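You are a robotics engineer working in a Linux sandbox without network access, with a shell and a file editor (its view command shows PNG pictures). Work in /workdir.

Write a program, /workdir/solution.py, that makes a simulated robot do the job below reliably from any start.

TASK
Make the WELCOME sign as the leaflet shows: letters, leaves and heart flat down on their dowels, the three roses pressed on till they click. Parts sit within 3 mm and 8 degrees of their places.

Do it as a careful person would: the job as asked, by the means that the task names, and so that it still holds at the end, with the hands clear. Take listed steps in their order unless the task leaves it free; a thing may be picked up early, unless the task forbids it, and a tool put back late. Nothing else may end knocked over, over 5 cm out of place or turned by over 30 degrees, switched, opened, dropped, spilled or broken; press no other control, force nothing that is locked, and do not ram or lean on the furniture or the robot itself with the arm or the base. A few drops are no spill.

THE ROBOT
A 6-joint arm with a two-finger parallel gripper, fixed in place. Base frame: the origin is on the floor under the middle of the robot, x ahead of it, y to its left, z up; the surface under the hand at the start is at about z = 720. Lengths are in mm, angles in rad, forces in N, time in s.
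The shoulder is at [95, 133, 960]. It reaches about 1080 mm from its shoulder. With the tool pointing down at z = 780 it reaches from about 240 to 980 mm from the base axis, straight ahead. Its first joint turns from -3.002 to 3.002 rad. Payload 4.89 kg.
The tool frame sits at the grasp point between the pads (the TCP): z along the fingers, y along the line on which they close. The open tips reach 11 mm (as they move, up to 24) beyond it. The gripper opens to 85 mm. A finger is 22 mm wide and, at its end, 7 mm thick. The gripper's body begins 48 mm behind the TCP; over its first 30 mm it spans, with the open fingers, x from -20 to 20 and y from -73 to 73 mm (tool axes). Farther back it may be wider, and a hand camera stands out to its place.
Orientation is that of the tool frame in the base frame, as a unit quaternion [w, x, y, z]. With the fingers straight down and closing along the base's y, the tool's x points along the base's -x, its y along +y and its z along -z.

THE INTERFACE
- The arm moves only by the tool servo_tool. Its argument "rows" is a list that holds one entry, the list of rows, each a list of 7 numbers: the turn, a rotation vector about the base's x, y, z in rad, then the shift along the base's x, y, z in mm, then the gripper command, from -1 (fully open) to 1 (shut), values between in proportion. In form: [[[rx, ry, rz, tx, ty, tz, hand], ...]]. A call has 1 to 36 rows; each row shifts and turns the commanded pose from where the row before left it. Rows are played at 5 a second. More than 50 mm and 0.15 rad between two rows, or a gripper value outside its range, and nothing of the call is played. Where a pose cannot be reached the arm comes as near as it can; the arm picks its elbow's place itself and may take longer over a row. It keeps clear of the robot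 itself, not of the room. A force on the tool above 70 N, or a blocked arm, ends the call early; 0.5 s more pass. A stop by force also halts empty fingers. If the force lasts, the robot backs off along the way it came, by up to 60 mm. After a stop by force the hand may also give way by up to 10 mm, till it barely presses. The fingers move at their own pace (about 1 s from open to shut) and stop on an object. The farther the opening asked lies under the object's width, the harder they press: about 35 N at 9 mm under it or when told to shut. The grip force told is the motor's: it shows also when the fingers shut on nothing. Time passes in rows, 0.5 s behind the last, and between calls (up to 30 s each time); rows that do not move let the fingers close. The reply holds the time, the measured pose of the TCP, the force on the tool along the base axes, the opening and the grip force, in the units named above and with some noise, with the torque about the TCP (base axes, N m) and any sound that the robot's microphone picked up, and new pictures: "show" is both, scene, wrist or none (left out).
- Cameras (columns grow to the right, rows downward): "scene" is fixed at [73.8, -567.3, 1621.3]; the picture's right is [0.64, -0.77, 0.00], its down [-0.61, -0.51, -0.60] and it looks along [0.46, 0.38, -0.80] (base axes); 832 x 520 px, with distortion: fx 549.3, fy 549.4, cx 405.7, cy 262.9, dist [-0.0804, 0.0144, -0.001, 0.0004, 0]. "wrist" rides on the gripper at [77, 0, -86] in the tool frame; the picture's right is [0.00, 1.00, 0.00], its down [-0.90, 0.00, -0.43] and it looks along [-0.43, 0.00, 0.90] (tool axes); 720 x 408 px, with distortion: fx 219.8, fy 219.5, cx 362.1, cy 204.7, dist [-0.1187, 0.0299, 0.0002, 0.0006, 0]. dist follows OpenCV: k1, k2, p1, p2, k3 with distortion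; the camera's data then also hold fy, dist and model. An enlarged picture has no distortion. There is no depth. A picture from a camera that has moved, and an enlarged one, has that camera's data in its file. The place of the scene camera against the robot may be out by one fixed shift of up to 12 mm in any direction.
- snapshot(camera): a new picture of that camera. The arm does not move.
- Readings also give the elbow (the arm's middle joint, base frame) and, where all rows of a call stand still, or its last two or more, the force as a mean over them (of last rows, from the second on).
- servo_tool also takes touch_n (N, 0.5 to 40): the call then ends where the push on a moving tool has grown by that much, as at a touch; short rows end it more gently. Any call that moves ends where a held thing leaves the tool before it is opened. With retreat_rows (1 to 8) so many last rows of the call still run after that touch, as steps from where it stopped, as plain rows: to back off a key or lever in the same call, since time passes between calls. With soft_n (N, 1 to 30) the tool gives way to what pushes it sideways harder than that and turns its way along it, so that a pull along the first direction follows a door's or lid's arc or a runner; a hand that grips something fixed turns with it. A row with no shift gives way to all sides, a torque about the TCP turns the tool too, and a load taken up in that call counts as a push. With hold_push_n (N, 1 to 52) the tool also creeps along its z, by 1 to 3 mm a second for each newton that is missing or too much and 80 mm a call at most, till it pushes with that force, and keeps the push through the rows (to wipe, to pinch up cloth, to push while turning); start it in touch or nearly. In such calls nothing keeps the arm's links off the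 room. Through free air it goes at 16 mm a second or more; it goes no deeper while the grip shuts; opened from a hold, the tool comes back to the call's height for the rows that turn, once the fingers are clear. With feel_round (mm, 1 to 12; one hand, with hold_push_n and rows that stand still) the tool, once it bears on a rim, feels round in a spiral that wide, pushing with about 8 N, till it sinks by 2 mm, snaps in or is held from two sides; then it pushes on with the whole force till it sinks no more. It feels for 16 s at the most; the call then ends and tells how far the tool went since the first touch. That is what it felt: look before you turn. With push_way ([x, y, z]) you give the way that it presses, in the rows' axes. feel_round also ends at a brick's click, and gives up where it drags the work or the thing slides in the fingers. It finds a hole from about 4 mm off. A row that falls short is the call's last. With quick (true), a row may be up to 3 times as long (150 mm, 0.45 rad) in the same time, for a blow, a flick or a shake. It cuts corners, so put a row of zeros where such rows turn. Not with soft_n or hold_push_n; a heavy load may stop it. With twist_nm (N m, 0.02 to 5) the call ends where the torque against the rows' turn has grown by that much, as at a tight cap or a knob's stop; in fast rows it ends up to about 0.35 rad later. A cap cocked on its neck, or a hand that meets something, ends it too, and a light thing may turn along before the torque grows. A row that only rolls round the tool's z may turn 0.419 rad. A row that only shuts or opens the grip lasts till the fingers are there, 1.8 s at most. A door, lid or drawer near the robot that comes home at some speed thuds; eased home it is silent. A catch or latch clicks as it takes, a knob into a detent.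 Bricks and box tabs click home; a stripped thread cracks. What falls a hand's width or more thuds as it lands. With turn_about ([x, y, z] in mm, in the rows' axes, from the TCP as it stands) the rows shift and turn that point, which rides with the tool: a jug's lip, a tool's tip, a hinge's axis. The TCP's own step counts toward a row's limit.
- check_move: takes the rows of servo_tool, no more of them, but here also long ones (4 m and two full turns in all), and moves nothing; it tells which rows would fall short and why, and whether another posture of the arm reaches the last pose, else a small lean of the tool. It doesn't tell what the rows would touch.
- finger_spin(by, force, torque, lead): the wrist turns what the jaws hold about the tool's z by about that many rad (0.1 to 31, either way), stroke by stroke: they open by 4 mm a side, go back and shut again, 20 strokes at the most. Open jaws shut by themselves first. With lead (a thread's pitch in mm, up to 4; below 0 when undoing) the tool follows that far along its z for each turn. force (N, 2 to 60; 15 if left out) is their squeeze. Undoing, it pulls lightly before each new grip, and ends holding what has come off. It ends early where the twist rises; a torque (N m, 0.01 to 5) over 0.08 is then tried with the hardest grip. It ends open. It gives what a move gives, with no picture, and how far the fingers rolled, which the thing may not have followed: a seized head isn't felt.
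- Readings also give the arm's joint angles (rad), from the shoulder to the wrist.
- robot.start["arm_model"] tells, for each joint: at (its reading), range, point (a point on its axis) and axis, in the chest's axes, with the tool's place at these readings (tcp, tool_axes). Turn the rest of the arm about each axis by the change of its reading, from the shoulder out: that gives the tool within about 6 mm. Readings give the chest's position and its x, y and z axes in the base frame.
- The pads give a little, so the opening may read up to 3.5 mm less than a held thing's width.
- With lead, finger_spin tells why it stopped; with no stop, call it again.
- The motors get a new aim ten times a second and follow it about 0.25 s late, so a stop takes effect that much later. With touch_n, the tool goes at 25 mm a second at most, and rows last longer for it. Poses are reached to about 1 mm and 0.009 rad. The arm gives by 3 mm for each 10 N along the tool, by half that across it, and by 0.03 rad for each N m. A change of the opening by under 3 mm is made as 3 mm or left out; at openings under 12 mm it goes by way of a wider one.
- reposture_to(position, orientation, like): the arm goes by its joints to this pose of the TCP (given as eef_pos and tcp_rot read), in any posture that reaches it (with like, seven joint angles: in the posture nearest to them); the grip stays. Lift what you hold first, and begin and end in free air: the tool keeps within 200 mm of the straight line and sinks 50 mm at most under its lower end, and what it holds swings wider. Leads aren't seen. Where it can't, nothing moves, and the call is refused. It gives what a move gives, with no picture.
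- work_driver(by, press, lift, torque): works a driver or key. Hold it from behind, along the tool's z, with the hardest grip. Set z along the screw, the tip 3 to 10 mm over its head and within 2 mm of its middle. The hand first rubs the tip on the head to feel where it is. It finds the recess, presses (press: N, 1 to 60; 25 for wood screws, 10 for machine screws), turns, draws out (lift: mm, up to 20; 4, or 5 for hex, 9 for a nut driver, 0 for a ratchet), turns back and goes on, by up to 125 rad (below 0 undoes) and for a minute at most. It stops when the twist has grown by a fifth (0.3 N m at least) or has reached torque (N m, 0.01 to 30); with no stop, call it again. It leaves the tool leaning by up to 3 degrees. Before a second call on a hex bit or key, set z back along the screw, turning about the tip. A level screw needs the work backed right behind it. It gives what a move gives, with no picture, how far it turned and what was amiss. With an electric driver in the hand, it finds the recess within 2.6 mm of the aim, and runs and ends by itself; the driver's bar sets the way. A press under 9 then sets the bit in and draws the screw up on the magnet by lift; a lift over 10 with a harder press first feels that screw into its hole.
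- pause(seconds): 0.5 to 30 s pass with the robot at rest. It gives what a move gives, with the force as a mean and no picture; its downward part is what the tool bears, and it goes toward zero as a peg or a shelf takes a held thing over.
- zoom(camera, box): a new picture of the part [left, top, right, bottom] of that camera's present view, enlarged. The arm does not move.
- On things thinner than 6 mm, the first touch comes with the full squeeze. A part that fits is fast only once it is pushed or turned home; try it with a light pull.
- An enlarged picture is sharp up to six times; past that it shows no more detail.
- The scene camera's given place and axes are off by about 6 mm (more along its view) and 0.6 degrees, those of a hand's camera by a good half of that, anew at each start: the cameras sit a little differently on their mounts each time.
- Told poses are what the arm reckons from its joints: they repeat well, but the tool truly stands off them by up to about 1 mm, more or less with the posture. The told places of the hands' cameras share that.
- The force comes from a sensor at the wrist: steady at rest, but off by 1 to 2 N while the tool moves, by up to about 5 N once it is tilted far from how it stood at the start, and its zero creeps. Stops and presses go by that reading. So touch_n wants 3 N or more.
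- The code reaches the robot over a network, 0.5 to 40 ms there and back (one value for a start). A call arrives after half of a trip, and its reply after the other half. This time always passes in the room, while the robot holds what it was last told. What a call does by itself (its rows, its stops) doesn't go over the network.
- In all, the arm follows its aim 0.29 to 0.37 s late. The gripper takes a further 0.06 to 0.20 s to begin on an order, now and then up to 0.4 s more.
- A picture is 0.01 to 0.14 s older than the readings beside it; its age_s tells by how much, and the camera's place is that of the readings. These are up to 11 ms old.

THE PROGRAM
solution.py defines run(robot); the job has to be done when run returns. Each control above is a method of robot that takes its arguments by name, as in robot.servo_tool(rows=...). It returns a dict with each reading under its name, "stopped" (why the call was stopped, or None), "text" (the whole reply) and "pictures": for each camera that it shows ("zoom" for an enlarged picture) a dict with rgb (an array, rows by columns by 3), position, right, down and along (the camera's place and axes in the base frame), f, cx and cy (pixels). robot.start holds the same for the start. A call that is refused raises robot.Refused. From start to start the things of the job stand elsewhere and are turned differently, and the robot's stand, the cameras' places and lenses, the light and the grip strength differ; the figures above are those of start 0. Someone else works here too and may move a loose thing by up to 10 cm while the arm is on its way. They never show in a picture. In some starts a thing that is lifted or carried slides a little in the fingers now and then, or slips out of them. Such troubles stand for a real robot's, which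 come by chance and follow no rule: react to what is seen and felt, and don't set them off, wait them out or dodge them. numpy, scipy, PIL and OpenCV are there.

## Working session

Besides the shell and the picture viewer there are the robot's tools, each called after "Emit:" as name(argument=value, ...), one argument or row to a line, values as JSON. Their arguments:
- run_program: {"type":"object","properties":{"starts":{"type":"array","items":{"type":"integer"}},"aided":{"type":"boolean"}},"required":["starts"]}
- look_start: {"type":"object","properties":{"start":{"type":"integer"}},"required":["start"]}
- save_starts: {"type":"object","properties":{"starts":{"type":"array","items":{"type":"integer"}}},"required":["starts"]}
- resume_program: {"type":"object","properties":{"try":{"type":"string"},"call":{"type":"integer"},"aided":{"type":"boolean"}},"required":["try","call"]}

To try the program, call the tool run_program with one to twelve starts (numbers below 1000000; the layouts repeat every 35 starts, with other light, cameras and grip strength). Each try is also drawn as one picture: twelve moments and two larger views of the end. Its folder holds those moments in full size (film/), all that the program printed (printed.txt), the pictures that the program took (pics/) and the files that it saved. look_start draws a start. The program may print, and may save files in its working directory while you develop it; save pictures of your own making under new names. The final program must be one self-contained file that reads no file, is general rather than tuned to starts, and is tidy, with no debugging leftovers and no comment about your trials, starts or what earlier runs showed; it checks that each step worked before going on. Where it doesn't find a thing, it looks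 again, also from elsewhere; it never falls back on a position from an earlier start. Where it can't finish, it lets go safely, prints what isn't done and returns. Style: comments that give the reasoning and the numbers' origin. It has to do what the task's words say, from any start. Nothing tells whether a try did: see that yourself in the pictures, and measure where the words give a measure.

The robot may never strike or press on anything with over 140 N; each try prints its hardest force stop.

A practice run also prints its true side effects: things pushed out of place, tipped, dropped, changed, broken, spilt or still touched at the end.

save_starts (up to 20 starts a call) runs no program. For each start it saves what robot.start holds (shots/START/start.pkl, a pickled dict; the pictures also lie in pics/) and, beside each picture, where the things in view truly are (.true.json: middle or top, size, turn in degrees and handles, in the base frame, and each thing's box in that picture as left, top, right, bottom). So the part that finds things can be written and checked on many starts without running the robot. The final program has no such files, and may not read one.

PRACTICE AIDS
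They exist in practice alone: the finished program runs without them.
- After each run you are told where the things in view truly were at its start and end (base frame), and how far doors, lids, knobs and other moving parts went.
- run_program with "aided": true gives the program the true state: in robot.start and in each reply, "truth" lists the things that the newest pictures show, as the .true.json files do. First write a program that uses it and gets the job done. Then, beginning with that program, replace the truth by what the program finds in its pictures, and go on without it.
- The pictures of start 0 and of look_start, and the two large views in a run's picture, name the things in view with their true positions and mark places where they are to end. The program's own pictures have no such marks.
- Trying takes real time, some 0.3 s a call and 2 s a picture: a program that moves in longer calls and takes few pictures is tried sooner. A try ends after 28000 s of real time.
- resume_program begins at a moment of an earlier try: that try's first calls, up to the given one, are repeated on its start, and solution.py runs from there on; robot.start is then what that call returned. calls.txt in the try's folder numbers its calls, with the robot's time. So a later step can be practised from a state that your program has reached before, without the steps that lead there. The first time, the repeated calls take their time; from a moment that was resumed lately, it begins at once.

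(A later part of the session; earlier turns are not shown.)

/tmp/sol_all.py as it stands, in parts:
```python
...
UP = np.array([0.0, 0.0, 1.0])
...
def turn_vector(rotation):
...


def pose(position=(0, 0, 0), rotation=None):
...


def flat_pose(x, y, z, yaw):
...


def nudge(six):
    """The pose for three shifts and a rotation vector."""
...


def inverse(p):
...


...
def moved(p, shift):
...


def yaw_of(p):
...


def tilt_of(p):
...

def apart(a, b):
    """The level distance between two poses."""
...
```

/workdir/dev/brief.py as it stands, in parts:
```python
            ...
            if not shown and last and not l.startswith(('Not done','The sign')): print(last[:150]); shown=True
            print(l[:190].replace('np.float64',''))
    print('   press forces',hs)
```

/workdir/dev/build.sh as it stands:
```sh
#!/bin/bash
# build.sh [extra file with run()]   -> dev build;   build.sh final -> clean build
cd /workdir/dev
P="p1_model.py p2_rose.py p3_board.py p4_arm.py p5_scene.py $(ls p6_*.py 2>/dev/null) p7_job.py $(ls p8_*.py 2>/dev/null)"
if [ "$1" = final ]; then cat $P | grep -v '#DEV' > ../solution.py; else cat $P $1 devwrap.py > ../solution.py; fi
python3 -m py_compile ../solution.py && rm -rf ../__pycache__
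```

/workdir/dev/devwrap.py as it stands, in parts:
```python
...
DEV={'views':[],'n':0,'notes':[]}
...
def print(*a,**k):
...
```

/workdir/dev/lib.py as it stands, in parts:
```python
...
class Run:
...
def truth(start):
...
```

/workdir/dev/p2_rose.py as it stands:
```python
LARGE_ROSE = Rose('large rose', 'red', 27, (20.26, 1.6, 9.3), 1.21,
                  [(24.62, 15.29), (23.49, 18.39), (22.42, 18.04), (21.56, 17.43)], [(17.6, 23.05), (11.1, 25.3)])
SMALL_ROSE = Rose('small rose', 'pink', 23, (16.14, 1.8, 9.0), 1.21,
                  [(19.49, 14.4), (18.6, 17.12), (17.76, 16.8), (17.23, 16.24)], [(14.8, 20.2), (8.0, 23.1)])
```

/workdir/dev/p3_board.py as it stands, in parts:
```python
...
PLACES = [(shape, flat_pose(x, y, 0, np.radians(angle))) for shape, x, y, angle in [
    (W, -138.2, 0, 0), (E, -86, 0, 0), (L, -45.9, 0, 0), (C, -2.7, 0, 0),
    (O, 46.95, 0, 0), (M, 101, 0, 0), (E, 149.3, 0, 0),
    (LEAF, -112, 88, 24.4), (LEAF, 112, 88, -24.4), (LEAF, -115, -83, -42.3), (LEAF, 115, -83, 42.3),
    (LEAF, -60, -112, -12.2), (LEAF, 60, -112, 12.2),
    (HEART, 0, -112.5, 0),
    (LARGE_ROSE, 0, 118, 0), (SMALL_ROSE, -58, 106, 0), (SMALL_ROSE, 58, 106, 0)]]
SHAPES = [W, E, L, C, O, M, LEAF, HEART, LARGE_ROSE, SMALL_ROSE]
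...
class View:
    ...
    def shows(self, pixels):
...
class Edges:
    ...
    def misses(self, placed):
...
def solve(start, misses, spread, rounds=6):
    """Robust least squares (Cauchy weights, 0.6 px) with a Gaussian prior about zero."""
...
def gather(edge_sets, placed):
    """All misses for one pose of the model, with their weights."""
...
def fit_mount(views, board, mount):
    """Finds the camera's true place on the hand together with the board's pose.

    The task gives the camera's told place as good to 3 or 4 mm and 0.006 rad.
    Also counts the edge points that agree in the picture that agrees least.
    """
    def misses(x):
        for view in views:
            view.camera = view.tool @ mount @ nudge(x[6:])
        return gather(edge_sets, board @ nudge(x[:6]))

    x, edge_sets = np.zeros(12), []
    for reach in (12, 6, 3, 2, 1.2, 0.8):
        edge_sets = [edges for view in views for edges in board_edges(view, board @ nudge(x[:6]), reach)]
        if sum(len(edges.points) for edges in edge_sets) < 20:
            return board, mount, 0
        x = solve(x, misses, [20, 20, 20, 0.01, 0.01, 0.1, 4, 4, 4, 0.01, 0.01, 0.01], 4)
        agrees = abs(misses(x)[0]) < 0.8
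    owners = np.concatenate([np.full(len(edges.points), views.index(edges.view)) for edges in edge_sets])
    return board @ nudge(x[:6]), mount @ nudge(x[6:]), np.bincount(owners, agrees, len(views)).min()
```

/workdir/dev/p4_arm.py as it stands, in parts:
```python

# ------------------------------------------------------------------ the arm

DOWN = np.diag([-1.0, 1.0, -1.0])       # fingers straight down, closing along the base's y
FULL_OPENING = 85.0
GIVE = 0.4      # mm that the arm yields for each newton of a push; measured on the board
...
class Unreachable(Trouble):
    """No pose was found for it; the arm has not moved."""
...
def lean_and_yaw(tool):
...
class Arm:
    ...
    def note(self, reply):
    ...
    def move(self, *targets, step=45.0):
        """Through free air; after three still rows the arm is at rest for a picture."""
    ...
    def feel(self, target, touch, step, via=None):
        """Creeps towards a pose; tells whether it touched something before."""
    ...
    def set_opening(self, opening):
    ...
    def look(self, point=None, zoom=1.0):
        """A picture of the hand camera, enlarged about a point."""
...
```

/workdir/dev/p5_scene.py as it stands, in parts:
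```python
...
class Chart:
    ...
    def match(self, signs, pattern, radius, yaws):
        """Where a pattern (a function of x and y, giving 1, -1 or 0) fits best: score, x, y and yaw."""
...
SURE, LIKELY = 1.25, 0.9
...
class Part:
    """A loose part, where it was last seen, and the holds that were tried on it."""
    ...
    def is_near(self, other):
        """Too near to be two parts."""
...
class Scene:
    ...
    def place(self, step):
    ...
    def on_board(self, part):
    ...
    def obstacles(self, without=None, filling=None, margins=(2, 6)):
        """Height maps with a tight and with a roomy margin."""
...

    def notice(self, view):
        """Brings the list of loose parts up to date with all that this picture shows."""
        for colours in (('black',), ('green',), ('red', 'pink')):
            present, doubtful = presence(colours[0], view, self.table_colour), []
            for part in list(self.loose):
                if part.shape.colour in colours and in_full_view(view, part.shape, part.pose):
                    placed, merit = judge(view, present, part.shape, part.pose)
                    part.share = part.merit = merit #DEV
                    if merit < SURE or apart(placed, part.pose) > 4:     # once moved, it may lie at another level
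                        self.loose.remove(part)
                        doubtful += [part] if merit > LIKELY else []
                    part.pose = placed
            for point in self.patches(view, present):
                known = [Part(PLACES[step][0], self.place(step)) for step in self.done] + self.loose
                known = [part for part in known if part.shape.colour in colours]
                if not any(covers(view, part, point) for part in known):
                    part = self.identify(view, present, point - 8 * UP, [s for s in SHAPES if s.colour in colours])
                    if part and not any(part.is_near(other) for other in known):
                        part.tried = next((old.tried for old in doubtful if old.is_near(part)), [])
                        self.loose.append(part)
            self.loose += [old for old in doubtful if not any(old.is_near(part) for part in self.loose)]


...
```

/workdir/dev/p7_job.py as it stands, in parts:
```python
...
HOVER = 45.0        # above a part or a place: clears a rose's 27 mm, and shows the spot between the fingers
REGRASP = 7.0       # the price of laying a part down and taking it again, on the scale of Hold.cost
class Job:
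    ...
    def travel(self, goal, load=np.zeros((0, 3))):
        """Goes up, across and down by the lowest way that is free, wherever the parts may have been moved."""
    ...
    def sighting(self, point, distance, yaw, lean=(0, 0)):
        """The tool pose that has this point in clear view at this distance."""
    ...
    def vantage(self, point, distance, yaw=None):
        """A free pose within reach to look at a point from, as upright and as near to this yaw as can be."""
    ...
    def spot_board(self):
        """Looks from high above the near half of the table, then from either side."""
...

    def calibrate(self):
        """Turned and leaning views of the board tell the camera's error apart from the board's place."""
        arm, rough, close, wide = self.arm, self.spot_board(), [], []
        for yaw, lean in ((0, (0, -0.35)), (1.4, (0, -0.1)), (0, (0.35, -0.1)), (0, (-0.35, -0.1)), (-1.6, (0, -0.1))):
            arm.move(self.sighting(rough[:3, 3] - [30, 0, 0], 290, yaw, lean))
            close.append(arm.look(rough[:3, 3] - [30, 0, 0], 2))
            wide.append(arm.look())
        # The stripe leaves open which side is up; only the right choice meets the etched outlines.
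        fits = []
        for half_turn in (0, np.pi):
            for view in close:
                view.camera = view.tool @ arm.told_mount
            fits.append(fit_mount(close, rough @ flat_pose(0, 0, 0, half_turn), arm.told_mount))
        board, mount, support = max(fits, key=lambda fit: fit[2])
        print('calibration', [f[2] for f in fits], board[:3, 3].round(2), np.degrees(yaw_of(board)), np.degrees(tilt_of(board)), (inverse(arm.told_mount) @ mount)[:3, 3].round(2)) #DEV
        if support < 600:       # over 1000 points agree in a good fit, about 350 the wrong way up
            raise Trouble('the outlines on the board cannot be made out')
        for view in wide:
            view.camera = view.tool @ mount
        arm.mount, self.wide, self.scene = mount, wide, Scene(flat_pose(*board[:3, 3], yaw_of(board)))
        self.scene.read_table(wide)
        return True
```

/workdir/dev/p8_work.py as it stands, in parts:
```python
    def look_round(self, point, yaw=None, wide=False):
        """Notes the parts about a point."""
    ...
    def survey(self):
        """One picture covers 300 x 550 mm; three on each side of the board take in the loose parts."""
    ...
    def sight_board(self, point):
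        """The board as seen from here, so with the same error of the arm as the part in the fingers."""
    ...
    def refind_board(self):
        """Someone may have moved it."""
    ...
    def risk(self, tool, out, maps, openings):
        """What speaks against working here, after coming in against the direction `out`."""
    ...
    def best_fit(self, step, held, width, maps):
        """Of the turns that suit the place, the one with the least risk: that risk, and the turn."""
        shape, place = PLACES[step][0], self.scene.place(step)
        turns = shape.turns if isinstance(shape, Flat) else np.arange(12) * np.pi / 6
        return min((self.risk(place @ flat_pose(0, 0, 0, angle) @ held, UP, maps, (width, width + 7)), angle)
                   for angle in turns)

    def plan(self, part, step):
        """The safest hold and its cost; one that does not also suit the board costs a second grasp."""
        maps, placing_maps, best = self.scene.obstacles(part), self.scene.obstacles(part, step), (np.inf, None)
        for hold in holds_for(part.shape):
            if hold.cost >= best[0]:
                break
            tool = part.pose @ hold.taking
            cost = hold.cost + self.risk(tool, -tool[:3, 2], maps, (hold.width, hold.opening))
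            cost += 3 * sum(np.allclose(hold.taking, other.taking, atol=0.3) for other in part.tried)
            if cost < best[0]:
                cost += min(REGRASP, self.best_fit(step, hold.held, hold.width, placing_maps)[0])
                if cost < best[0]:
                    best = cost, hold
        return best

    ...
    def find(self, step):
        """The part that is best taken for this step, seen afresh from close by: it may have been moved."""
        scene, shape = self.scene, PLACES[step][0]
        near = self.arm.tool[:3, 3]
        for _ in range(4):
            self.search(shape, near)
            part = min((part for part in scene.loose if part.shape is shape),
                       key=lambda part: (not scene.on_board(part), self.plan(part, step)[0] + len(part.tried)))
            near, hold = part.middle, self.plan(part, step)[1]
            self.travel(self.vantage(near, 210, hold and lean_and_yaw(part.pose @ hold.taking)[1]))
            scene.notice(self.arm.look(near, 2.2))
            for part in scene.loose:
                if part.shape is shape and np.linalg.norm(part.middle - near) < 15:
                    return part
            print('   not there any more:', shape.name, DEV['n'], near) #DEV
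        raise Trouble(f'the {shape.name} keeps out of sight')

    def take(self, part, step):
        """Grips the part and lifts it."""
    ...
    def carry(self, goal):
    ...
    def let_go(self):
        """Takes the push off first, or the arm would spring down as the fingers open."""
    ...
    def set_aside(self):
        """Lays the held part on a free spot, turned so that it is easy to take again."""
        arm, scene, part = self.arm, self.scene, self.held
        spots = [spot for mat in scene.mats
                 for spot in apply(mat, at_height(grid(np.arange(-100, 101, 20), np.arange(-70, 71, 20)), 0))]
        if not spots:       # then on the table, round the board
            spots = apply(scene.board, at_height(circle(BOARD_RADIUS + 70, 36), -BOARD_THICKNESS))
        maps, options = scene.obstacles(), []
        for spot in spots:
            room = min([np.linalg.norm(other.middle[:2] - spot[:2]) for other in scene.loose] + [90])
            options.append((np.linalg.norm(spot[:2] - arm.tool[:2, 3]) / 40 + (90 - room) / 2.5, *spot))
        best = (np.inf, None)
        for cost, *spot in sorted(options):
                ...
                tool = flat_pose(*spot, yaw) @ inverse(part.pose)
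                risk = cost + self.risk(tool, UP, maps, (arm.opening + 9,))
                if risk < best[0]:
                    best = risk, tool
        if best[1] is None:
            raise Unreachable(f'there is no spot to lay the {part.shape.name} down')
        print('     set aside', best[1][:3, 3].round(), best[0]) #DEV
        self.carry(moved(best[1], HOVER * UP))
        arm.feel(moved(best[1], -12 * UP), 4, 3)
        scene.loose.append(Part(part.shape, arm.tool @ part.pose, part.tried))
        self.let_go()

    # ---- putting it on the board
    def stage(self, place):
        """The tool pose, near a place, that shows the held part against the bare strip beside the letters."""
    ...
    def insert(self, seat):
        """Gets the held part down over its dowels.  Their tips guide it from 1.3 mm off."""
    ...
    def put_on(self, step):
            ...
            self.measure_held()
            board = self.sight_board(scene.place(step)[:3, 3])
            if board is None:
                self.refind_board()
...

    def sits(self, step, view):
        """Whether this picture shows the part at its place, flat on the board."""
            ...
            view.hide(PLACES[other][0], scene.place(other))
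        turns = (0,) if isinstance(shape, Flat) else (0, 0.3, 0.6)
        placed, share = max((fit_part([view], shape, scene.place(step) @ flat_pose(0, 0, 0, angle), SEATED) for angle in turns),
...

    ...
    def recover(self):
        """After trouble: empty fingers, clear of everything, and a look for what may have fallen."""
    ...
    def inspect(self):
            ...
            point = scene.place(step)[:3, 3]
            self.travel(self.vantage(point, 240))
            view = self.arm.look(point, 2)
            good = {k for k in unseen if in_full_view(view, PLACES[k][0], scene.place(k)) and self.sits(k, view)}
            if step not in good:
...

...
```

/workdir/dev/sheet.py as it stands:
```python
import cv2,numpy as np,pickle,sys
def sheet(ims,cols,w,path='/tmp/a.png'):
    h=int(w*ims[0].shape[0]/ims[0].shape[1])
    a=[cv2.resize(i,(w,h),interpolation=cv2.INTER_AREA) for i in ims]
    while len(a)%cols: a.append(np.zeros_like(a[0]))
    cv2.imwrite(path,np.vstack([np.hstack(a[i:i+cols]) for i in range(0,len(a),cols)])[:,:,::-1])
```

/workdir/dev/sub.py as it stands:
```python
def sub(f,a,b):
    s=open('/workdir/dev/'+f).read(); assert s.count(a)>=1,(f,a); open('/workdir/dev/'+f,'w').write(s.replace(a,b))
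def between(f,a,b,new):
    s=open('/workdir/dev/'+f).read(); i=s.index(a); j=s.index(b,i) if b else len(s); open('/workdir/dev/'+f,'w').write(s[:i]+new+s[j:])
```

```bash
cd /workdir; grep -H calibration runs/011_*/log.txt | sed 's/np.float64//g' | cut -c1-200; grep -h "board n" runs/011_start16/log.txt | cut -c1-140; cat runs/011_start16/pics/000_wrist.json; ls runs/011_start16/pics | head -20
```

```text
runs/011_start10/log.txt:calibration [(313.0), (1078.0)] [ 687.69 -153.12  741.44] -90.01295221421545 0.16979977788689027 [-3.1 -0.4  4.7]
runs/011_start11/log.txt:calibration [(330.0), (1250.0)] [789.46 -14.54 741.24] -89.48493198113201 0.17261418701531508 [ 1.05 -0.91  1.33]
runs/011_start12/log.txt:calibration [(345.0), (1174.0)] [ 689.87 -215.29  740.85] -89.90568083117637 0.15183104142339768 [-0.5   4.71 -0.74]
runs/011_start13/log.txt:calibration [(353.0), (1246.0)] [758.71 -72.27 740.97] -91.0247819738658 0.107026434328825 [ 0.36  1.21 15.21]
runs/011_start14/log.txt:calibration [(293.0), (869.0)] [686.26 -59.27 740.78] -89.51220980086113 0.06038433273874493 [ 1.21  2.84 -9.05]
runs/011_start15/log.txt:calibration [(336.0), (1141.0)] [659.6  -61.9  740.93] -88.86961447651245 0.03738135666978003 [-0.29 -0.89 -2.97]
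runs/011_start16/log.txt:calibration [(323.0), (1190.0)] [790.24 -64.18 740.95] -90.9547518676321 0.2956631267318558 [ 1.67 -0.18  6.19]
runs/011_start17/log.txt:calibration [(323.0), (986.0)] [ 640.36 -114.84  740.86] -89.70508680169199 0.052301670337946096 [ 4.55 -1.12 -1.13]
runs/011_start18/log.txt:calibration [(354.0), (1263.0)] [739.94 -14.73 741.42] -89.80499233389018 0.08423640693696981 [ 0.14  0.19 -9.43]
runs/011_start7/log.txt:calibration [(341.0), (1262.0)] [789.43 -65.1  740.03] -90.35526668232711 0.1425537937678604 [ 2.49  0.52 -3.45]
runs/011_start8/log.txt:calibration [(343.0), (1199.0)] [727.14 -53.39 740.9 ] -89.66970776466702 0.13783152275597274 [-1.36  0.44 -2.76]
runs/011_start9/log.txt:calibration [(306.0), (1061.0)] [ 619.04 -202.38  741.01] -90.81362563438158 0.054567024269055305 [0.47 3.35 0.9 ]
     held n45 share 0.93 d [ 0.2 -0.4 -0.3] [-0.1 -0.5 -0.5] | board n46 [0.91 0.91 0.7 ] [ 0.9 -3.8  0.1] [ 0.   0.1 -0.2]
     held n63 share 0.88 d [-0.7  0.3 -0.9] [ 0.1  1.3 -0.9] | board n64 [0.94 0.95 0.91] [ 0.1  3.5 -0. ] [-0.   0.1  0.1]
     held n88 share 0.78 d [-0.1 -0.7 -0.7] [ 0.   0.  -0.2] | board n89 [0.95 0.96 0.79] [-0.  -2.2 -0.1] [ 0.   0.1 -0. ]
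     held n107 share 0.88 d [ 0.7 -0.5 -1. ] [ 0.3 -0.6 -0.5] | board n108 [0.94 0.95 0.8 ] [-0.1  0.8  0.2] [-0.   0.2  0. ]
     held n125 share 0.94 d [-0.1 -0.5 -1. ] [ 0.  -0.7 -0.1] | board n126 [0.96 0.95 0.75] [0.1 0.6 0.1] [0.  0.1 0. ]
     held n144 share 0.98 d [-0.3 -0.4  0.4] [ 0.1  0.1 -1. ] | board n145 [0.92 0.94 0.87] [-0.3  1.8  0.3] [0.1 0.  0.1]
     held n162 share 0.94 d [-1.  -0.4 -0.2] [-0.  0. -1.] | board n163 [0.89 0.89 0.74] [ 0.3 -0.4  0.3] [ 0.4 -0.  -0. ]
     held n181 share 0.93 d [-0.7  0.4  0. ] [-0.8  0.7 -0.1] | board n182 [0.89 0.91 0.66] [-3.1 -1.3 -0.1] [0.  0.  0.1]
     held n199 share 0.94 d [-0.1 -0.5  0.2] [-0.  -1.1  0.2] | board n200 [0.89 0.93 0.74] [0.1 1.  0.3] [ 0.   0.  -0.3]
     held n218 share 0.83 d [ 0.6 -0.5 -0.2] [ 0.3 -1.4  0.2] | board n219 [0.71 0.92 0.57] [ 2.1 -3.5 -0.3] [ 0.  -0.   0.1]
     held n236 share 0.96 d [ 0.6  0.2 -1.4] [ 5.1 -1.   0.1] | board n237 [0.91 0.92 0.94] [2.  4.  0.2] [ 0.   0.1 -0.2]
     held n254 share 0.97 d [-0.1 -0.3  0.3] [ 0.2 -0.4  1.4] | board n255 [0.92 0.91 0.27] [-2.2 -3.6 -0.1] [ 0.3 -0.1  0.4]
     held n267 share 0.94 d [-2.8  0.2  2.5] [ 0.7 -0.7  0.6] | board n268 [0.93 0.94 0.18] [0.7 0.4 0.2] [ 0.2 -0.   0.2]
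     held n283 share 0.95 d [ 0.5 -0.5 -1.3] [ 0.1 -0.4  0.2] | board n284 [0.82 0.9  0.78] [ 0.2 -0.  -0.2] [-0.   0.  -0.5]
     held n339 share 0.91 d [-1.   0.3 -3.9] [-0.8  1.1  0.7] | board n340 [0.85 0.94 0.85] [0.1 4.7 0.2] [-0.1  0.1  0. ]
     held n358 share 0.83 d [-1.  -0.8  0.4] [ 0.  -0.4 -1.2] | board n359 [0.87 0.95 0.71] [-0.2 -3.6 -0.2] [-0. -0.  0.]
     held n376 share 0.97 d [-0.4  0.2  0.4] [ 1.8 -0.7  0.1] | board n377 [0.96 0.76 0.  ] [-3.3  0.6  0.1] [-0.   0.   0.1]
     held n394 share 0.99 d [-0.4  0.5 -0.1] [ 1.8 -0.6  0.3] | board n395 [0.94 0.91 0.  ] [ 0.1 -1.7  0.2] [0.  0.  0.1]
     held n417 share 0.98 d [-0.5  0.7  0.6] [ 1.9 -0.1 -0.2] | board n418 [0.91 0.87 0.  ] [-0.2  2.7  0.3] [-0.   0.   0.1]
| board n438 [0.98 0.98 0.  ] [ 0.1 -0.1 -0.3] [0. 0. 0.]
{"position": [488.2, 141.6, 1083.4], "right": [0.0014, 1.0, 0.0023], "down": [0.9029, -0.0022, 0.4298], "along": [0.4298, 0.0016, -0.9029], "f": 219.8, "cx": 362.1, "cy": 204.7, "fy": 219.5, "dist": [-0.1187, 0.0299, 0.0002, 0.0006, 0], "model": "radial", "age_s": 0.088}000_scene.json
000_scene.png
000_wrist.json
000_wrist.png
005_zoom.json
005_zoom.png
007_zoom.json
007_zoom.png
008_zoom.json
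008_zoom.png
011_zoom.json
011_zoom.png
012_zoom.json
012_zoom.png
014_zoom.json
014_zoom.png
015_zoom.json
015_zoom.png
018_zoom.json
018_zoom.png
```

```bash
cd /workdir; cat > /tmp/t.py <<'EOF'
import re,glob,numpy as np
np.set_printoptions(precision=2,suppress=True,linewidth=200)
for d in sorted(glob.glob('/workdir/runs/011_*')):
    L=open(d+'/log.txt').read().split('\n'); S=[]; lat=[]; first=0
    for i,l in enumerate(L):
        m=re.match(r' +sits (\d+) n\d+ share ([\d.]+) \[(.*?)\] \[(.*?)\]',l)
        if m and re.match(r' +(lower|felt)|   \[call',L[i-1]): S.append([float(x) for x in m[3].split()])
        m=re.match(r' +lower n\d+ h (\S+) \[(.*?)\]',l)
        if m: lat.append(float(m[1]))
        first+='first h' in l
    S=np.array(S); print(d[-7:],len(S),'rms',np.sqrt((S**2).mean(0)),'max',np.hypot(S[:,0],S[:,1]).max().round(1),'first',first,'h',np.median(lat))
EOF
python3 /tmp/t.py; cat > /tmp/t2.py <<'EOF'
import sys; sys.path.insert(0,'/workdir/dev')
from lib import *
for s in sys.argv[1:]:
    r=Run(s); B=[nt for nt in r.m['notes'] if nt[0]=='board'][:-1]
    A=[];b=[]
    for nt in B:
        T=r.meta[nt[1]]['tool']; A.append(np.c_[np.eye(2),T[:2,:2]]); b.append(nt[2][:2,3])
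    A=np.vstack(A); b=np.concatenate(b); x=np.linalg.lstsq(A,b,rcond=None)[0]
    print(s,x,'res',np.std(A@x-b).round(2),'calib',r.m['board'][:2,3], 'yaws',np.ptp([lean_and_yaw(r.meta[nt[1]]['tool'])[1] for nt in B]).round(1), 'mount rot',np.degrees(turn_vector((inverse(r.m['told'])@r.m['mount'])[:3,:3])))
EOF
python3 /tmp/t2.py $(cd runs; ls -d 011_*)
```

```text
start10 17 rms [0.51 0.33 0.6 ] max 0.9 first 2 h -0.1
start11 17 rms [0.41 0.37 0.79] max 1.1 first 4 h 0.25
start12 17 rms [0.41 0.42 0.57] max 1.1 first 1 h 0.0
start13 17 rms [0.33 0.33 0.63] max 0.7 first 1 h 0.0
start14 17 rms [0.42 0.26 0.64] max 0.9 first 0 h 0.0
start15 17 rms [0.42 0.4  0.53] max 1.2 first 1 h 0.0
start16 17 rms [0.53 0.63 0.65] max 1.6 first 9 h 0.6
start17 17 rms [0.3  0.38 0.56] max 0.8 first 3 h -0.1
start18 17 rms [0.39 0.36 0.53] max 0.9 first 1 h 0.0
_start7 17 rms [0.47 0.3  0.69] max 0.9 first 1 h 0.1
_start8 17 rms [0.52 0.34 0.51] max 1.2 first 2 h 0.1
_start9 17 rms [0.34 0.29 0.58] max 0.8 first 1 h 0.1
011_start10 [ 687.34 -153.41    0.29    1.13] res 0.66 calib [ 687.28 -153.72] yaws 4.7 mount rot [-0.02  0.02 -0.62]
011_start11 [789.35 -15.09   0.73   0.87] res 0.54 calib [789.2  -15.02] yaws 4.6 mount rot [-0.26  0.   -0.75]
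011_start12 [ 689.7  -215.07    0.      0.13] res 0.18 calib [ 689.54 -215.49] yaws 4.9 mount rot [ 0.16 -0.23 -0.09]
011_start13 [758.57 -72.34  -0.07   0.42] res 0.22 calib [759.02 -72.62] yaws 5.0 mount rot [ 0.26 -0.03 -0.02]
011_start14 [686.1  -59.49   0.19  -0.28] res 0.39 calib [685.51 -58.66] yaws 4.1 mount rot [-0.23 -0.19  0.57]
011_start15 [659.39 -62.     0.15  -0.31] res 0.31 calib [659.16 -62.33] yaws 4.7 mount rot [0.09 0.05 0.34]
011_start16 [789.85 -64.29  -0.38  -1.55] res 1.25 calib [789.33 -62.6 ] yaws 4.6 mount rot [-0.36 -0.24  0.81]
011_start17 [ 640.27 -115.12    0.47    0.43] res 0.31 calib [ 640.8  -114.71] yaws 3.8 mount rot [ 0.36  0.42 -0.  ]
011_start18 [739.78 -15.     0.19   0.39] res 0.24 calib [739.82 -14.91] yaws 1.8 mount rot [ 0.23  0.6  -0.22]
011_start7 [789.46 -64.86  -0.53  -0.89] res 0.4 calib [789.04 -64.75] yaws 3.8 mount rot [-0.22  0.03  0.18]
011_start8 [727.21 -53.38   0.11   0.2 ] res 0.32 calib [727.05 -54.11] yaws 4.2 mount rot [-0.5   0.08 -0.22]
011_start9 [ 619.03 -202.44   -0.07    0.04] res 0.16 calib [ 618.63 -202.28] yaws 4.6 mount rot [ 0.53 -0.25 -0.28]
```

View /workdir/runs/011_start16/film.png

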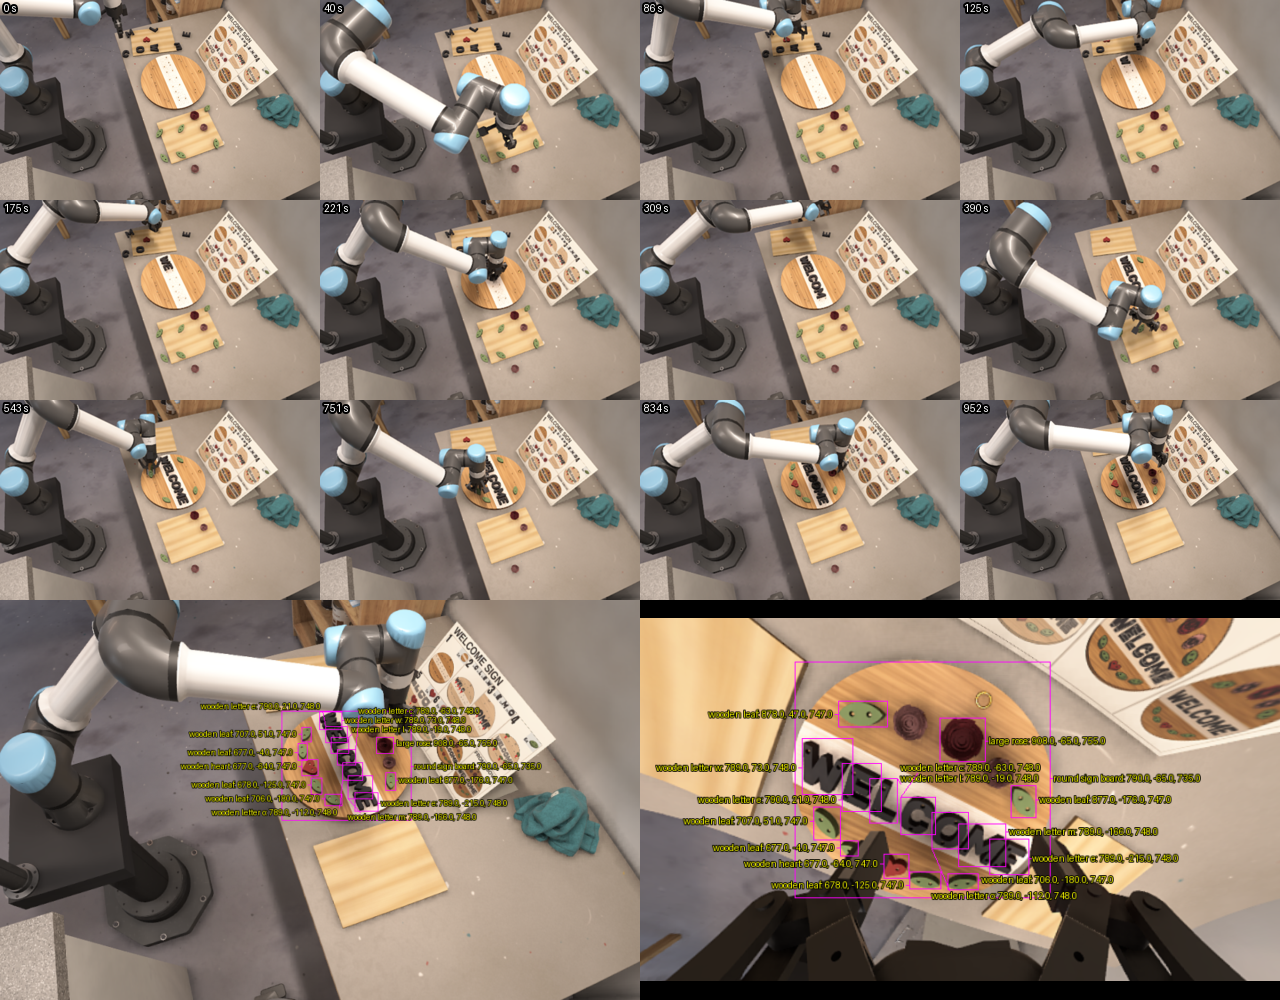

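```bash
cd /workdir; cat > /tmp/t2.py <<'EOF'
import sys; sys.path.insert(0,'/workdir/dev')
from lib import *
for s in sys.argv[1:]:
    r=Run(s); t=[t for t in truth(r.start) if t['name']=='large rose'][0]
    nt=[nt for nt in r.m['notes'] if nt[0]=='take' and nt[2]=='large rose'][0]
    print(s,t['yaw'],round((np.degrees(yaw_of(nt[3]))-t['yaw']+180/7)%(360/7)-180/7,1),end=' | ')
EOF
python3 /tmp/t2.py $(cd runs; ls -d 011_*); ls runs/011_start16 runs/011_start16/film; python3 -c "
import json;d=json.load(open('/workdir/shots/0/pics/000_wrist.true.json'));print({k:v for k,v in d.items() if k!='things'});print([t for t in d['things'] if 'rose' in t['name'] or 'board' in t['name'] or 'leafl' in t['name']])"
```

```text
011_start10 1.0 18.2 | 011_start11 -1.0 17.8 | 011_start12 0.0 17.4 | 011_start13 -48.0 17.2 | 011_start14 10.0 17.4 | 011_start15 0.0 17.0 | 011_start16 27.0 16.5 | 011_start17 -116.0 17.6 | 011_start18 -61.0 17.5 | 011_start7 0.0 16.8 | 011_start8 89.0 17.4 | 011_start9 -173.0 17.3 | runs/011_start16:
calls.txt
film
film.png
log.txt
meta.pkl
pics
printed.txt
replies.txt
solution.py

runs/011_start16/film:
00_0s.png
01_40s.png
02_86s.png
03_125s.png
04_175s.png
05_221s.png
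06_309s.png
07_390s.png
08_543s.png
09_751s.png
10_834s.png
11_952s.png
{'time_s': 0.0}
[{'name': 'round sign board', 'centre': [640.0, -65.0, 735.0], 'size': [370.0, 368.0, 30.0], 'yaw': -90.0, 'tilt': 0, 'foot_top_z': [720.0, 750.0], 'box': [206, 79, 433, 289]}, {'name': 'large rose', 'centre': [605.0, -390.0, 742.0], 'size': [48.0, 47.0, 27.0], 'yaw': 0.0, 'tilt': 0, 'foot_top_z': [729.0, 756.0], 'box': [112, 175, 147, 202]}]
```

```bash
cd /workdir; tail -22 runs/011_start16/log.txt | cut -c1-120; python3 - <<'EOF'
import glob,cv2,os,numpy as np
fs=sorted(glob.glob('/workdir/runs/011_start16/pics/*_zoom.png'),key=lambda f:int(os.path.basename(f).split('_')[0]))
ims=[cv2.imread(f) for f in fs[-4:]]
print([i.shape for i in ims])
im=cv2.imread('/workdir/runs/011_start16/film.png')[620:900,780:1100]; im=cv2.resize(im,(720,630))[:408*1+0]
ims=[cv2.resize(i,(720,408)) for i in ims[-3:]]+[im]
cv2.imwrite('/tmp/a.png',np.vstack([np.hstack(ims[:2]),np.hstack(ims[2:])]))
EOF
```

```text
       press h 1.9 [-0.93  0.2  11.22] [0.0, 0.19, 0.01]
   [call 433 heard: ['heard: snap']]
     pressed h 0.9 [-0.49 -0.06 13.42] 3
| board n438 [0.98 0.98 0.  ] [ 0.1 -0.1 -0.3] [0. 0. 0.]
     sits 0 n440 share 0.89 [ 1.5 -2.1  0.7] [-0.3 -0.4 -0.2]
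     sits 1 n440 share 0.99 [ 1.5 -1.5  0.2] [-0.1 -0.4 -0.3]
     sits 2 n440 share 0.98 [ 1.3 -2.4 -0.1] [-0.   0.4 -0.4]
     sits 3 n440 share 0.99 [ 1.  -2.4  0.2] [0.4 0.4 0.2]
     sits 4 n440 share 1.00 [ 0.5 -2.3  0.2] [ 0.2  0.4 -0.2]
     sits 7 n440 share 0.85 [-0.1 -2.3 -0.3] [-0.   1.1  1. ]
     sits 9 n440 share 0.93 [ 1.7 -0.8  0.1] [ 0.6  1.  -0.3]
     sits 15 n440 share 0.92 [ 1.3 -2.1 -0.2] [-0.1 -0.  10.8]
     sits 5 n442 share 0.95 [1.4 2.1 0.7] [ 0.5 -0.6  0.1]
     sits 6 n442 share 0.98 [1.  2.  0.5] [0.9 0.8 0.2]
     sits 8 n442 share 0.97 [-0.3  1.8  0.1] [ 0.  -0.2  0.2]
     sits 10 n442 share 0.98 [1.8 0.7 0.1] [ 1.2  0.  -0.8]
     sits 12 n442 share 0.99 [ 0.9  2.1 -0. ] [0.6 0.3 0.1]
     sits 13 n442 share 0.96 [0.3 1.9 0.6] [-0.4  1.3 -0.2]
     sits 11 n444 share 0.85 [ 2.2 -0.5  0. ] [1.2 0.3 0.1]
     sits 14 n446 share 0.99 [-1.   0.3  0.3] [-0.8  0.2 30.4]
     sits 16 n446 share 0.93 [-1.1  0.4 -0. ] [-0.1  0.1 31.2]
The sign is made.
[(411, 720, 3), (411, 720, 3), (411, 720, 3), (411, 720, 3)]
```

View /tmp/a.png

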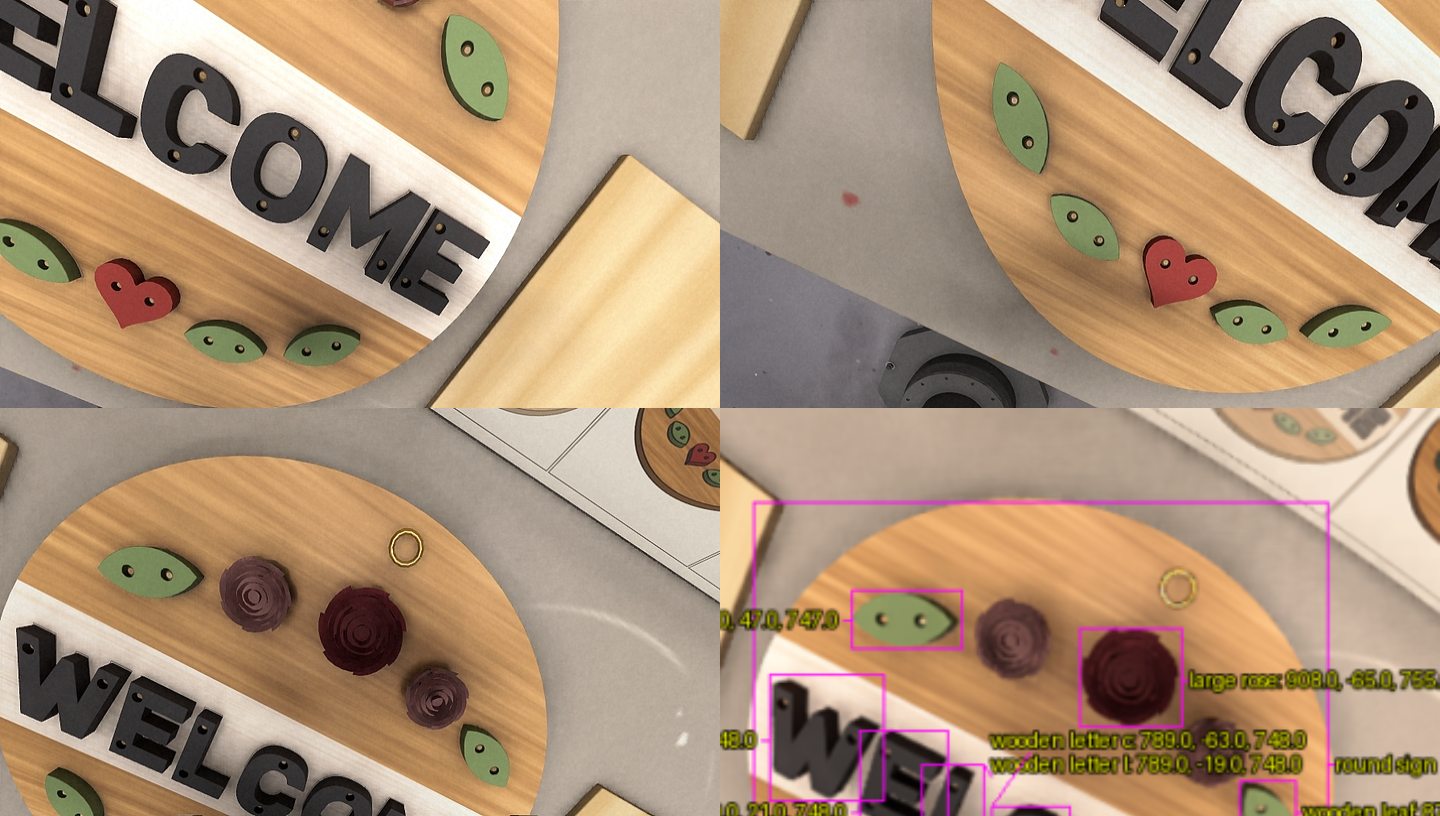

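```bash
cd /workdir/dev; cat > /tmp/e6.py <<'EOF'
import sys; sys.path.insert(0,'/workdir/dev')
from sub import *
between('p7_job.py','    def calibrate(self):','        # The stripe leaves open','''    def calibrate(self):
        """Turned, leaning and shifted views of the board tell the camera's error apart from the board's place."""
        arm, rough, close, wide = self.arm, self.spot_board(), [], []
        for side, yaw, lean in ((0, 0, (0, -0.35)), (0, 1.4, (0, -0.1)), (0, 0, (0.35, -0.1)), (-130, 0, (0, -0.1)),
                                (130, 0, (0, -0.1)), (0, 0, (-0.35, -0.1)), (0, -1.6, (0, -0.1))):
            arm.move(self.sighting(rough[:3, 3] + [-30, side, 0], 290, yaw, lean))
            close.append(arm.look(rough[:3, 3] + [-30, 0, 0], 2))
            wide.append(arm.look())
''')
sub('p7_job.py','''        board, mount, support = max(''','''        board, mount, share = max(''')
sub('p7_job.py','''        if support < 600:       # over 1000 points agree in a good fit, about 350 the wrong way up''','''        if share < 0.42:        # a good fit has 0.6 or more, the wrong way up about 0.25''')
sub('p7_job.py',"print('calibration', [f[2] for f in fits]","print('calibration', np.array([f[2] for f in fits])")
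sub('p3_board.py','''    The task gives the camera's told place as good to 3 or 4 mm and 0.006 rad.
    Also counts the edge points that agree in the picture that agrees least.
''','''    The task gives the camera's told place as good to 3 or 4 mm (more along its view) and 0.006 rad.
    Also gives the share of the edges that agree, in the picture that agrees least.
''')
between('p3_board.py','        x = solve(x, misses, [20','\n\n\n# ------------------------------------------------------------------ the arm' if False else None,'''        x = solve(x, misses, [20, 20, 20, 0.01, 0.01, 0.1, 4, 4, 8, 0.01, 0.01, 0.01], 4)
    board, mount, shares = board @ nudge(x[:6]), mount @ nudge(x[6:]), []
    for view in views:
        view.camera = view.tool @ mount
        own = [edges for edges in edge_sets if edges.view is view]
        shares.append((abs(gather(own, board)[0]) < 0.8).sum() / sum(edges.sought + 1 for edges in own))
    return board, mount, min(shares)
''')
sub('p3_board.py',"return board, mount, 0\n","return board, mount, 0.0\n")
sub('p5_scene.py','''    def notice(self, view):
        """Brings the list of loose parts up to date with all that this picture shows."""''','''    def notice(self, view, afresh=None):
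        """Brings the list of loose parts up to date with this picture; one of them may be identified afresh."""''')
sub('p5_scene.py','''                    if merit < SURE or apart(placed, part.pose) > 4:     # once moved, it may lie at another level''','''                    if merit < SURE or part is afresh or apart(placed, part.pose) > 4:''')
sub('p8_work.py','scene.notice(self.arm.look(near, 2.2))','scene.notice(self.arm.look(near, 2.2), part)')
sub('p8_work.py','''                if risk < best[0]:
                    best = risk, tool
        if best[1] is None:
            raise Unreachable(f'there is no spot to lay the {part.shape.name} down')
        print('     set aside', best[1][:3, 3].round(), best[0]) #DEV
        self.carry(moved(best[1], HOVER * UP))
        arm.feel(moved(best[1], -12 * UP), 4, 3)
        scene.loose.append(Part(part.shape, arm.tool @ part.pose, part.tried))
''','''                if risk < best[0]:
                    best = risk, tool
        tool = best[1]
        if tool is None:
            raise Unreachable(f'there is no spot to lay the {part.shape.name} down')
        print('     set aside', tool[:3, 3].round(), best[0]) #DEV
        self.carry(moved(tool, HOVER * UP))
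        arm.feel(moved(tool, -12 * UP), 4, 3)
        scene.loose.append(Part(part.shape, tool @ part.pose, part.tried))
''')
between('p8_work.py','        shape, place = PLACES[step][0], self.scene.place(step)\n        turns','    def plan(','''        place = self.scene.place(step)
        return min((self.risk(place @ flat_pose(0, 0, 0, angle) @ held, UP, maps, (width, width + 7)), angle)
                   for angle in PLACES[step][0].turns)

''')
sub('p2_rose.py','(LARGE_ROSE, 0, 118, 0), (SMALL_ROSE, -58, 106, 0), (SMALL_ROSE, 58, 106, 0)','(LARGE_ROSE, 0, 118, 17), (SMALL_ROSE, -58, 106, 17), (SMALL_ROSE, 58, 106, 17)')
sub('p8_work.py','turns = (0,) if isinstance(shape, Flat) else (0, 0.3, 0.6)','turns = (0,) if isinstance(shape, Flat) else (0, 0.3, -0.3)      # a rose is free to turn on its dowel')
between('p8_work.py','            board = self.sight_board(scene.place(step)[:3, 3])\n            if board is None:','    def sits(','''            if self.sight_board(scene.place(step)[:3, 3]) is None:
                self.refind_board()
                continue
            tool = scene.board @ place @ inverse(part.pose)
            if self.risk(tool, UP, scene.obstacles(None, step, (0, 4)), (arm.opening, arm.opening + 7)) > REGRASP:
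                print('     risk after measuring') #DEV
                continue
            # A last look from just above the dowels leaves hardly any way to go blind.
            arm.move(moved(tool, HOVER * UP), step=30)
            arm.feel(moved(tool, 20 * UP), 5, 5)
            board = self.sight_board(scene.place(step)[:3, 3])
            if self.insert((scene.board if board is None else board) @ place):
                self.let_go()
                return True
            arm.move(moved(arm.tool, HOVER * UP), step=15)
        return False

''')
sub('p8_work.py','''            self.travel(self.vantage(point, 240))
''','''            self.travel(self.vantage(point, 240))
            self.sight_board(point)
''')
EOF
python3 /tmp/e6.py; sed -n '/^def fit_mount/,$p' p3_board.py; cat > /tmp/t.py <<'EOF'
import sys; sys.path.insert(0,'/workdir/dev')
from lib import *
for d in ('011_start14','011_start16','011_start17'):
    r=Run(d); out=[]
    for half in (0,np.pi):
        vs=[r.view(n,r.m['told']) for n,v in r.meta.items() if v['f']>260 and v['tag']=='calibrate']
        b,m,s=fit_mount(vs,r.m['board']@flat_pose(3,2,0,half),r.m['told']); out.append(round(s,2))
    print(r.start,len(vs),out)
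EOF
python3 /tmp/t.py
```

```text
def fit_mount(views, board, mount):
    """Finds the camera's true place on the hand together with the board's pose.

    The task gives the camera's told place as good to 3 or 4 mm (more along its view) and 0.006 rad.
    Also gives the share of the edges that agree, in the picture that agrees least.
    """
    def misses(x):
        for view in views:
            view.camera = view.tool @ mount @ nudge(x[6:])
        return gather(edge_sets, board @ nudge(x[:6]))

    x, edge_sets = np.zeros(12), []
    for reach in (12, 6, 3, 2, 1.2, 0.8):
        edge_sets = [edges for view in views for edges in board_edges(view, board @ nudge(x[:6]), reach)]
        if sum(len(edges.points) for edges in edge_sets) < 20:
            return board, mount, 0.0
        x = solve(x, misses, [20, 20, 20, 0.01, 0.01, 0.1, 4, 4, 8, 0.01, 0.01, 0.01], 4)
    board, mount, shares = board @ nudge(x[:6]), mount @ nudge(x[6:]), []
    for view in views:
        view.camera = view.tool @ mount
        own = [edges for edges in edge_sets if edges.view is view]
        shares.append((abs(gather(own, board)[0]) < 0.8).sum() / sum(edges.sought + 1 for edges in own))
    return board, mount, min(shares)
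14 5 [np.float64(0.57), np.float64(0.19)]
16 5 [np.float64(0.88), np.float64(0.22)]
17 5 [np.float64(0.64), np.float64(0.21)]Traceback (most recent call last):
  File "/tmp/e6.py", line 57, in <module>
    sub('p2_rose.py','(LARGE_ROSE, 0, 118, 0), (SMALL_ROSE, -58, 106, 0), (SMALL_ROSE, 58, 106, 0)','(LARGE_ROSE, 0, 118, 17), (SMALL_ROSE, -58, 106, 17), (SMALL_ROSE, 58, 106, 17)')
    ~~~^^^^^^^^^^^^^^^^^^^^^^^^^^^^^^^^^^^^^^^^^^^^^^^^^^^^^^^^^^^^^^^^^^^^^^^^^^^^^^^^^^^^^^^^^^^^^^^^^^^^^^^^^^^^^^^^^^^^^^^^^^^^^^^^^^^^^^^^^^^^^^^^^^^^^^^^^^^^^^^^^^^^^^^^^^^^^^^
  File "/workdir/dev/sub.py", line 2, in sub
    s=open('/workdir/dev/'+f).read(); assert s.count(a)>=1,(f,a); open('/workdir/dev/'+f,'w').write(s.replace(a,b))
                                             ^^^^^^^^^^^^^
AssertionError: ('p2_rose.py', '(LARGE_ROSE, 0, 118, 0), (SMALL_ROSE, -58, 106, 0), (SMALL_ROSE, 58, 106, 0)')
```

```bash
cd /workdir/dev; cat p2_rose.py >> p1_model.py; : > p2_rose.py; python3 - <<'EOF'
s=open('/tmp/e6.py').read()
i=s.index("sub('p2_rose.py'")
open('/tmp/e7.py','w').write("import sys; sys.path.insert(0,'/workdir/dev')\nfrom sub import *\n"+s[i:].replace("p2_rose.py","p3_board.py")+'''
sub('p7_job.py',"""        board, mount, share = max(fits, key=lambda fit: fit[2])
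""","""        (_, _, other), (board, mount, share) = sorted(fits, key=lambda fit: fit[2])
""")
sub('p7_job.py',"if share < 0.42:        # a good fit has 0.6 or more, the wrong way up about 0.25","if share < max(0.25, 1.3 * other):      # rim and stripe alone make up a fifth of the edges")
''')
EOF
python3 /tmp/e7.py; ./build.sh x_all.py; cat > /tmp/t.py <<'EOF'
import sys; sys.path.insert(0,'/workdir/dev')
from lib import *
ims=[]
for d in ('011_start14','011_start17'):
    r=Run(d)
    vs=[r.view(n) for n,v in r.meta.items() if v['f']>260 and v['tag']=='calibrate']
    ims+=[vs[0].raw,vs[3].raw]
sheet(ims,2,720)
EOF
python3 /tmp/t.py
```

```text
(no output)
```

View /tmp/a.png

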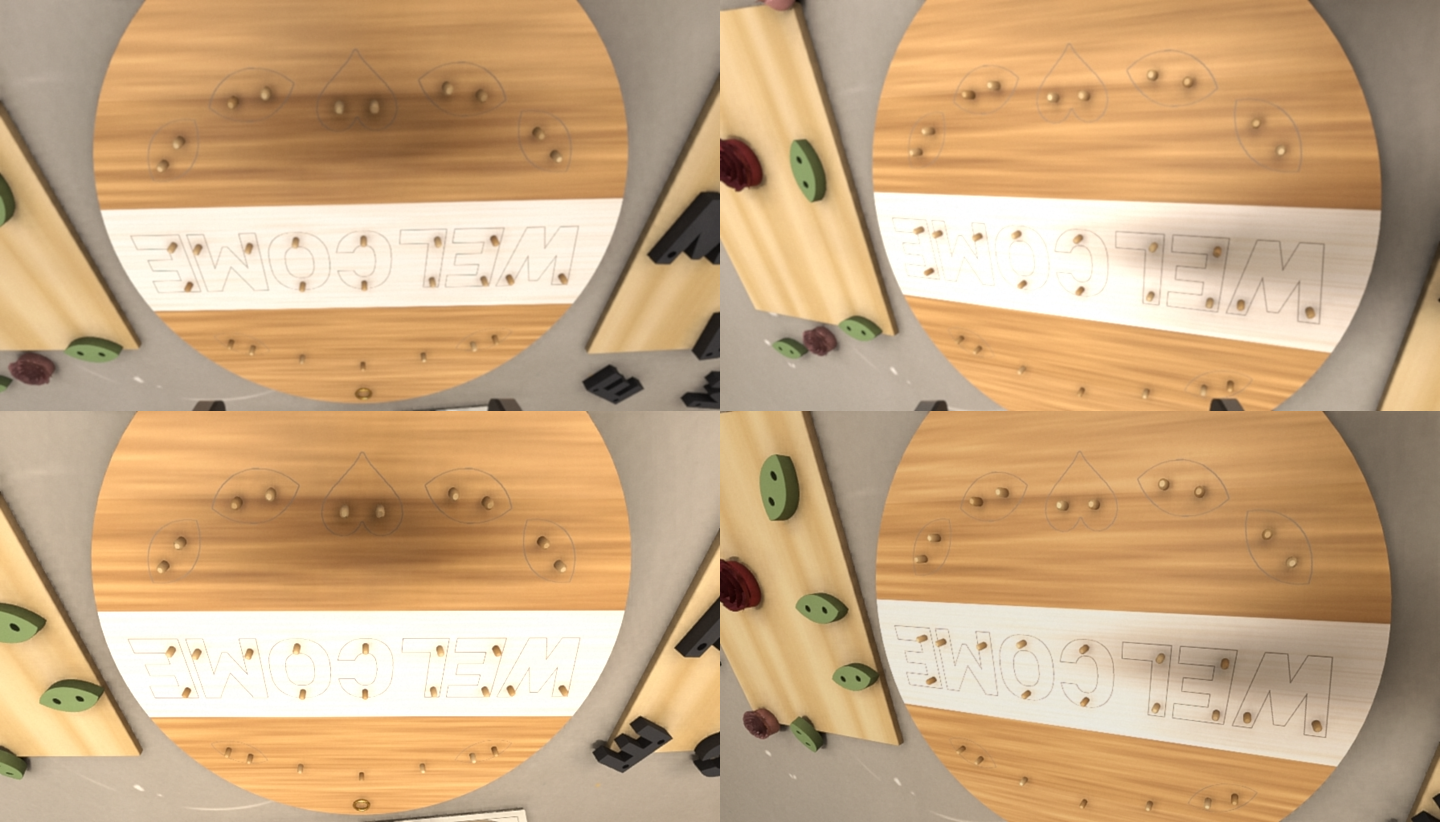

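```bash
cd /workdir/dev; cat > /tmp/e8.py <<'EOF'
import sys; sys.path.insert(0,'/workdir/dev')
from sub import *
sub('p3_board.py',"    Also gives the share of the edges that agree, in the picture that agrees least.\n","    Also gives the share of the edges that then agree.\n")
between('p3_board.py','    board, mount, shares = board @ nudge',None,'''    share = (abs(misses(x)[0]) < 0.8).sum() / sum(edges.sought for edges in edge_sets)
    return board @ nudge(x[:6]), mount @ nudge(x[6:]), share
''')
EOF
python3 /tmp/e8.py; cat > x_drop.py <<'EOF'

# dev experiment: drop parts from the carrying height at random points of the way, see how they land
def run(robot):
    job = Job(robot); DEV['job'] = job
    job.calibrate(); job.survey()
    arm, scene = job.arm, job.scene
    rng = np.random.default_rng(int(scene.board[0, 3] * 7))
    for k in range(26):
        step = [14, 2, 15, 1, 16, 7, 13, 0, 5, 2, 15, 3, 4][k % 13]
        try:
            if not any(p.shape is PLACES[step][0] for p in scene.loose):
                print('SKIP', step); continue
            part = job.find(step); job.take(part, step)
            goal = job.stage(PLACES[step][1]); goal = moved(goal, UP * 0)
            start = moved(arm.tool, UP * max(0, goal[2, 3] - arm.tool[2, 3]))
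            arm.move(start)
            if scene.on_board(part):
                goal = moved(goal, scene.mats[k % 2][:3, 3] * [1, 1, 0] - goal[:3, 3] * [1, 1, 0] + np.r_[rng.uniform(-50, 50, 2), 0])
            rows = arm.rows([goal], 45, 2); n = rng.integers(0, max(1, len(rows) - 3))
            hand = 1 - 2 * arm.asked / 85
            rows = [[float(v) for v in (*r, hand if i < n else min(hand - .6, 1 - 2 * (arm.opening + 8) / 85) if hand - .6 > -1 else -1)] for i, r in enumerate(rows)]
            arm.note(robot.servo_tool(rows=[rows[:36]])); job.held = None
            arm.set_opening(85); arm.move(moved(arm.tool, 30 * UP))
            before = list(scene.loose)
            spot = start[:3, 3] + (goal - start)[:3, 3] * min(1, (n + 2) / max(1, len(rows) - 2))
            job.look_round(spot)
            new = [p for p in scene.loose if p.shape is part.shape and not any(p.is_near(o) for o in before)]
            print('DROP', part.shape.name, 'n', DEV['n'], 'row', n, len(rows), spot.round(), 'found', [(p.pose[:3, 3].round(), round(np.degrees(tilt_of(p.pose))), round(p.merit, 2)) for p in new])
        except Trouble as t:
            print('TROUBLE', t); job.recover()
DEV_CLOCK = 2500
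EOF
./build.sh x_drop.py
```

```text
(no output)
```

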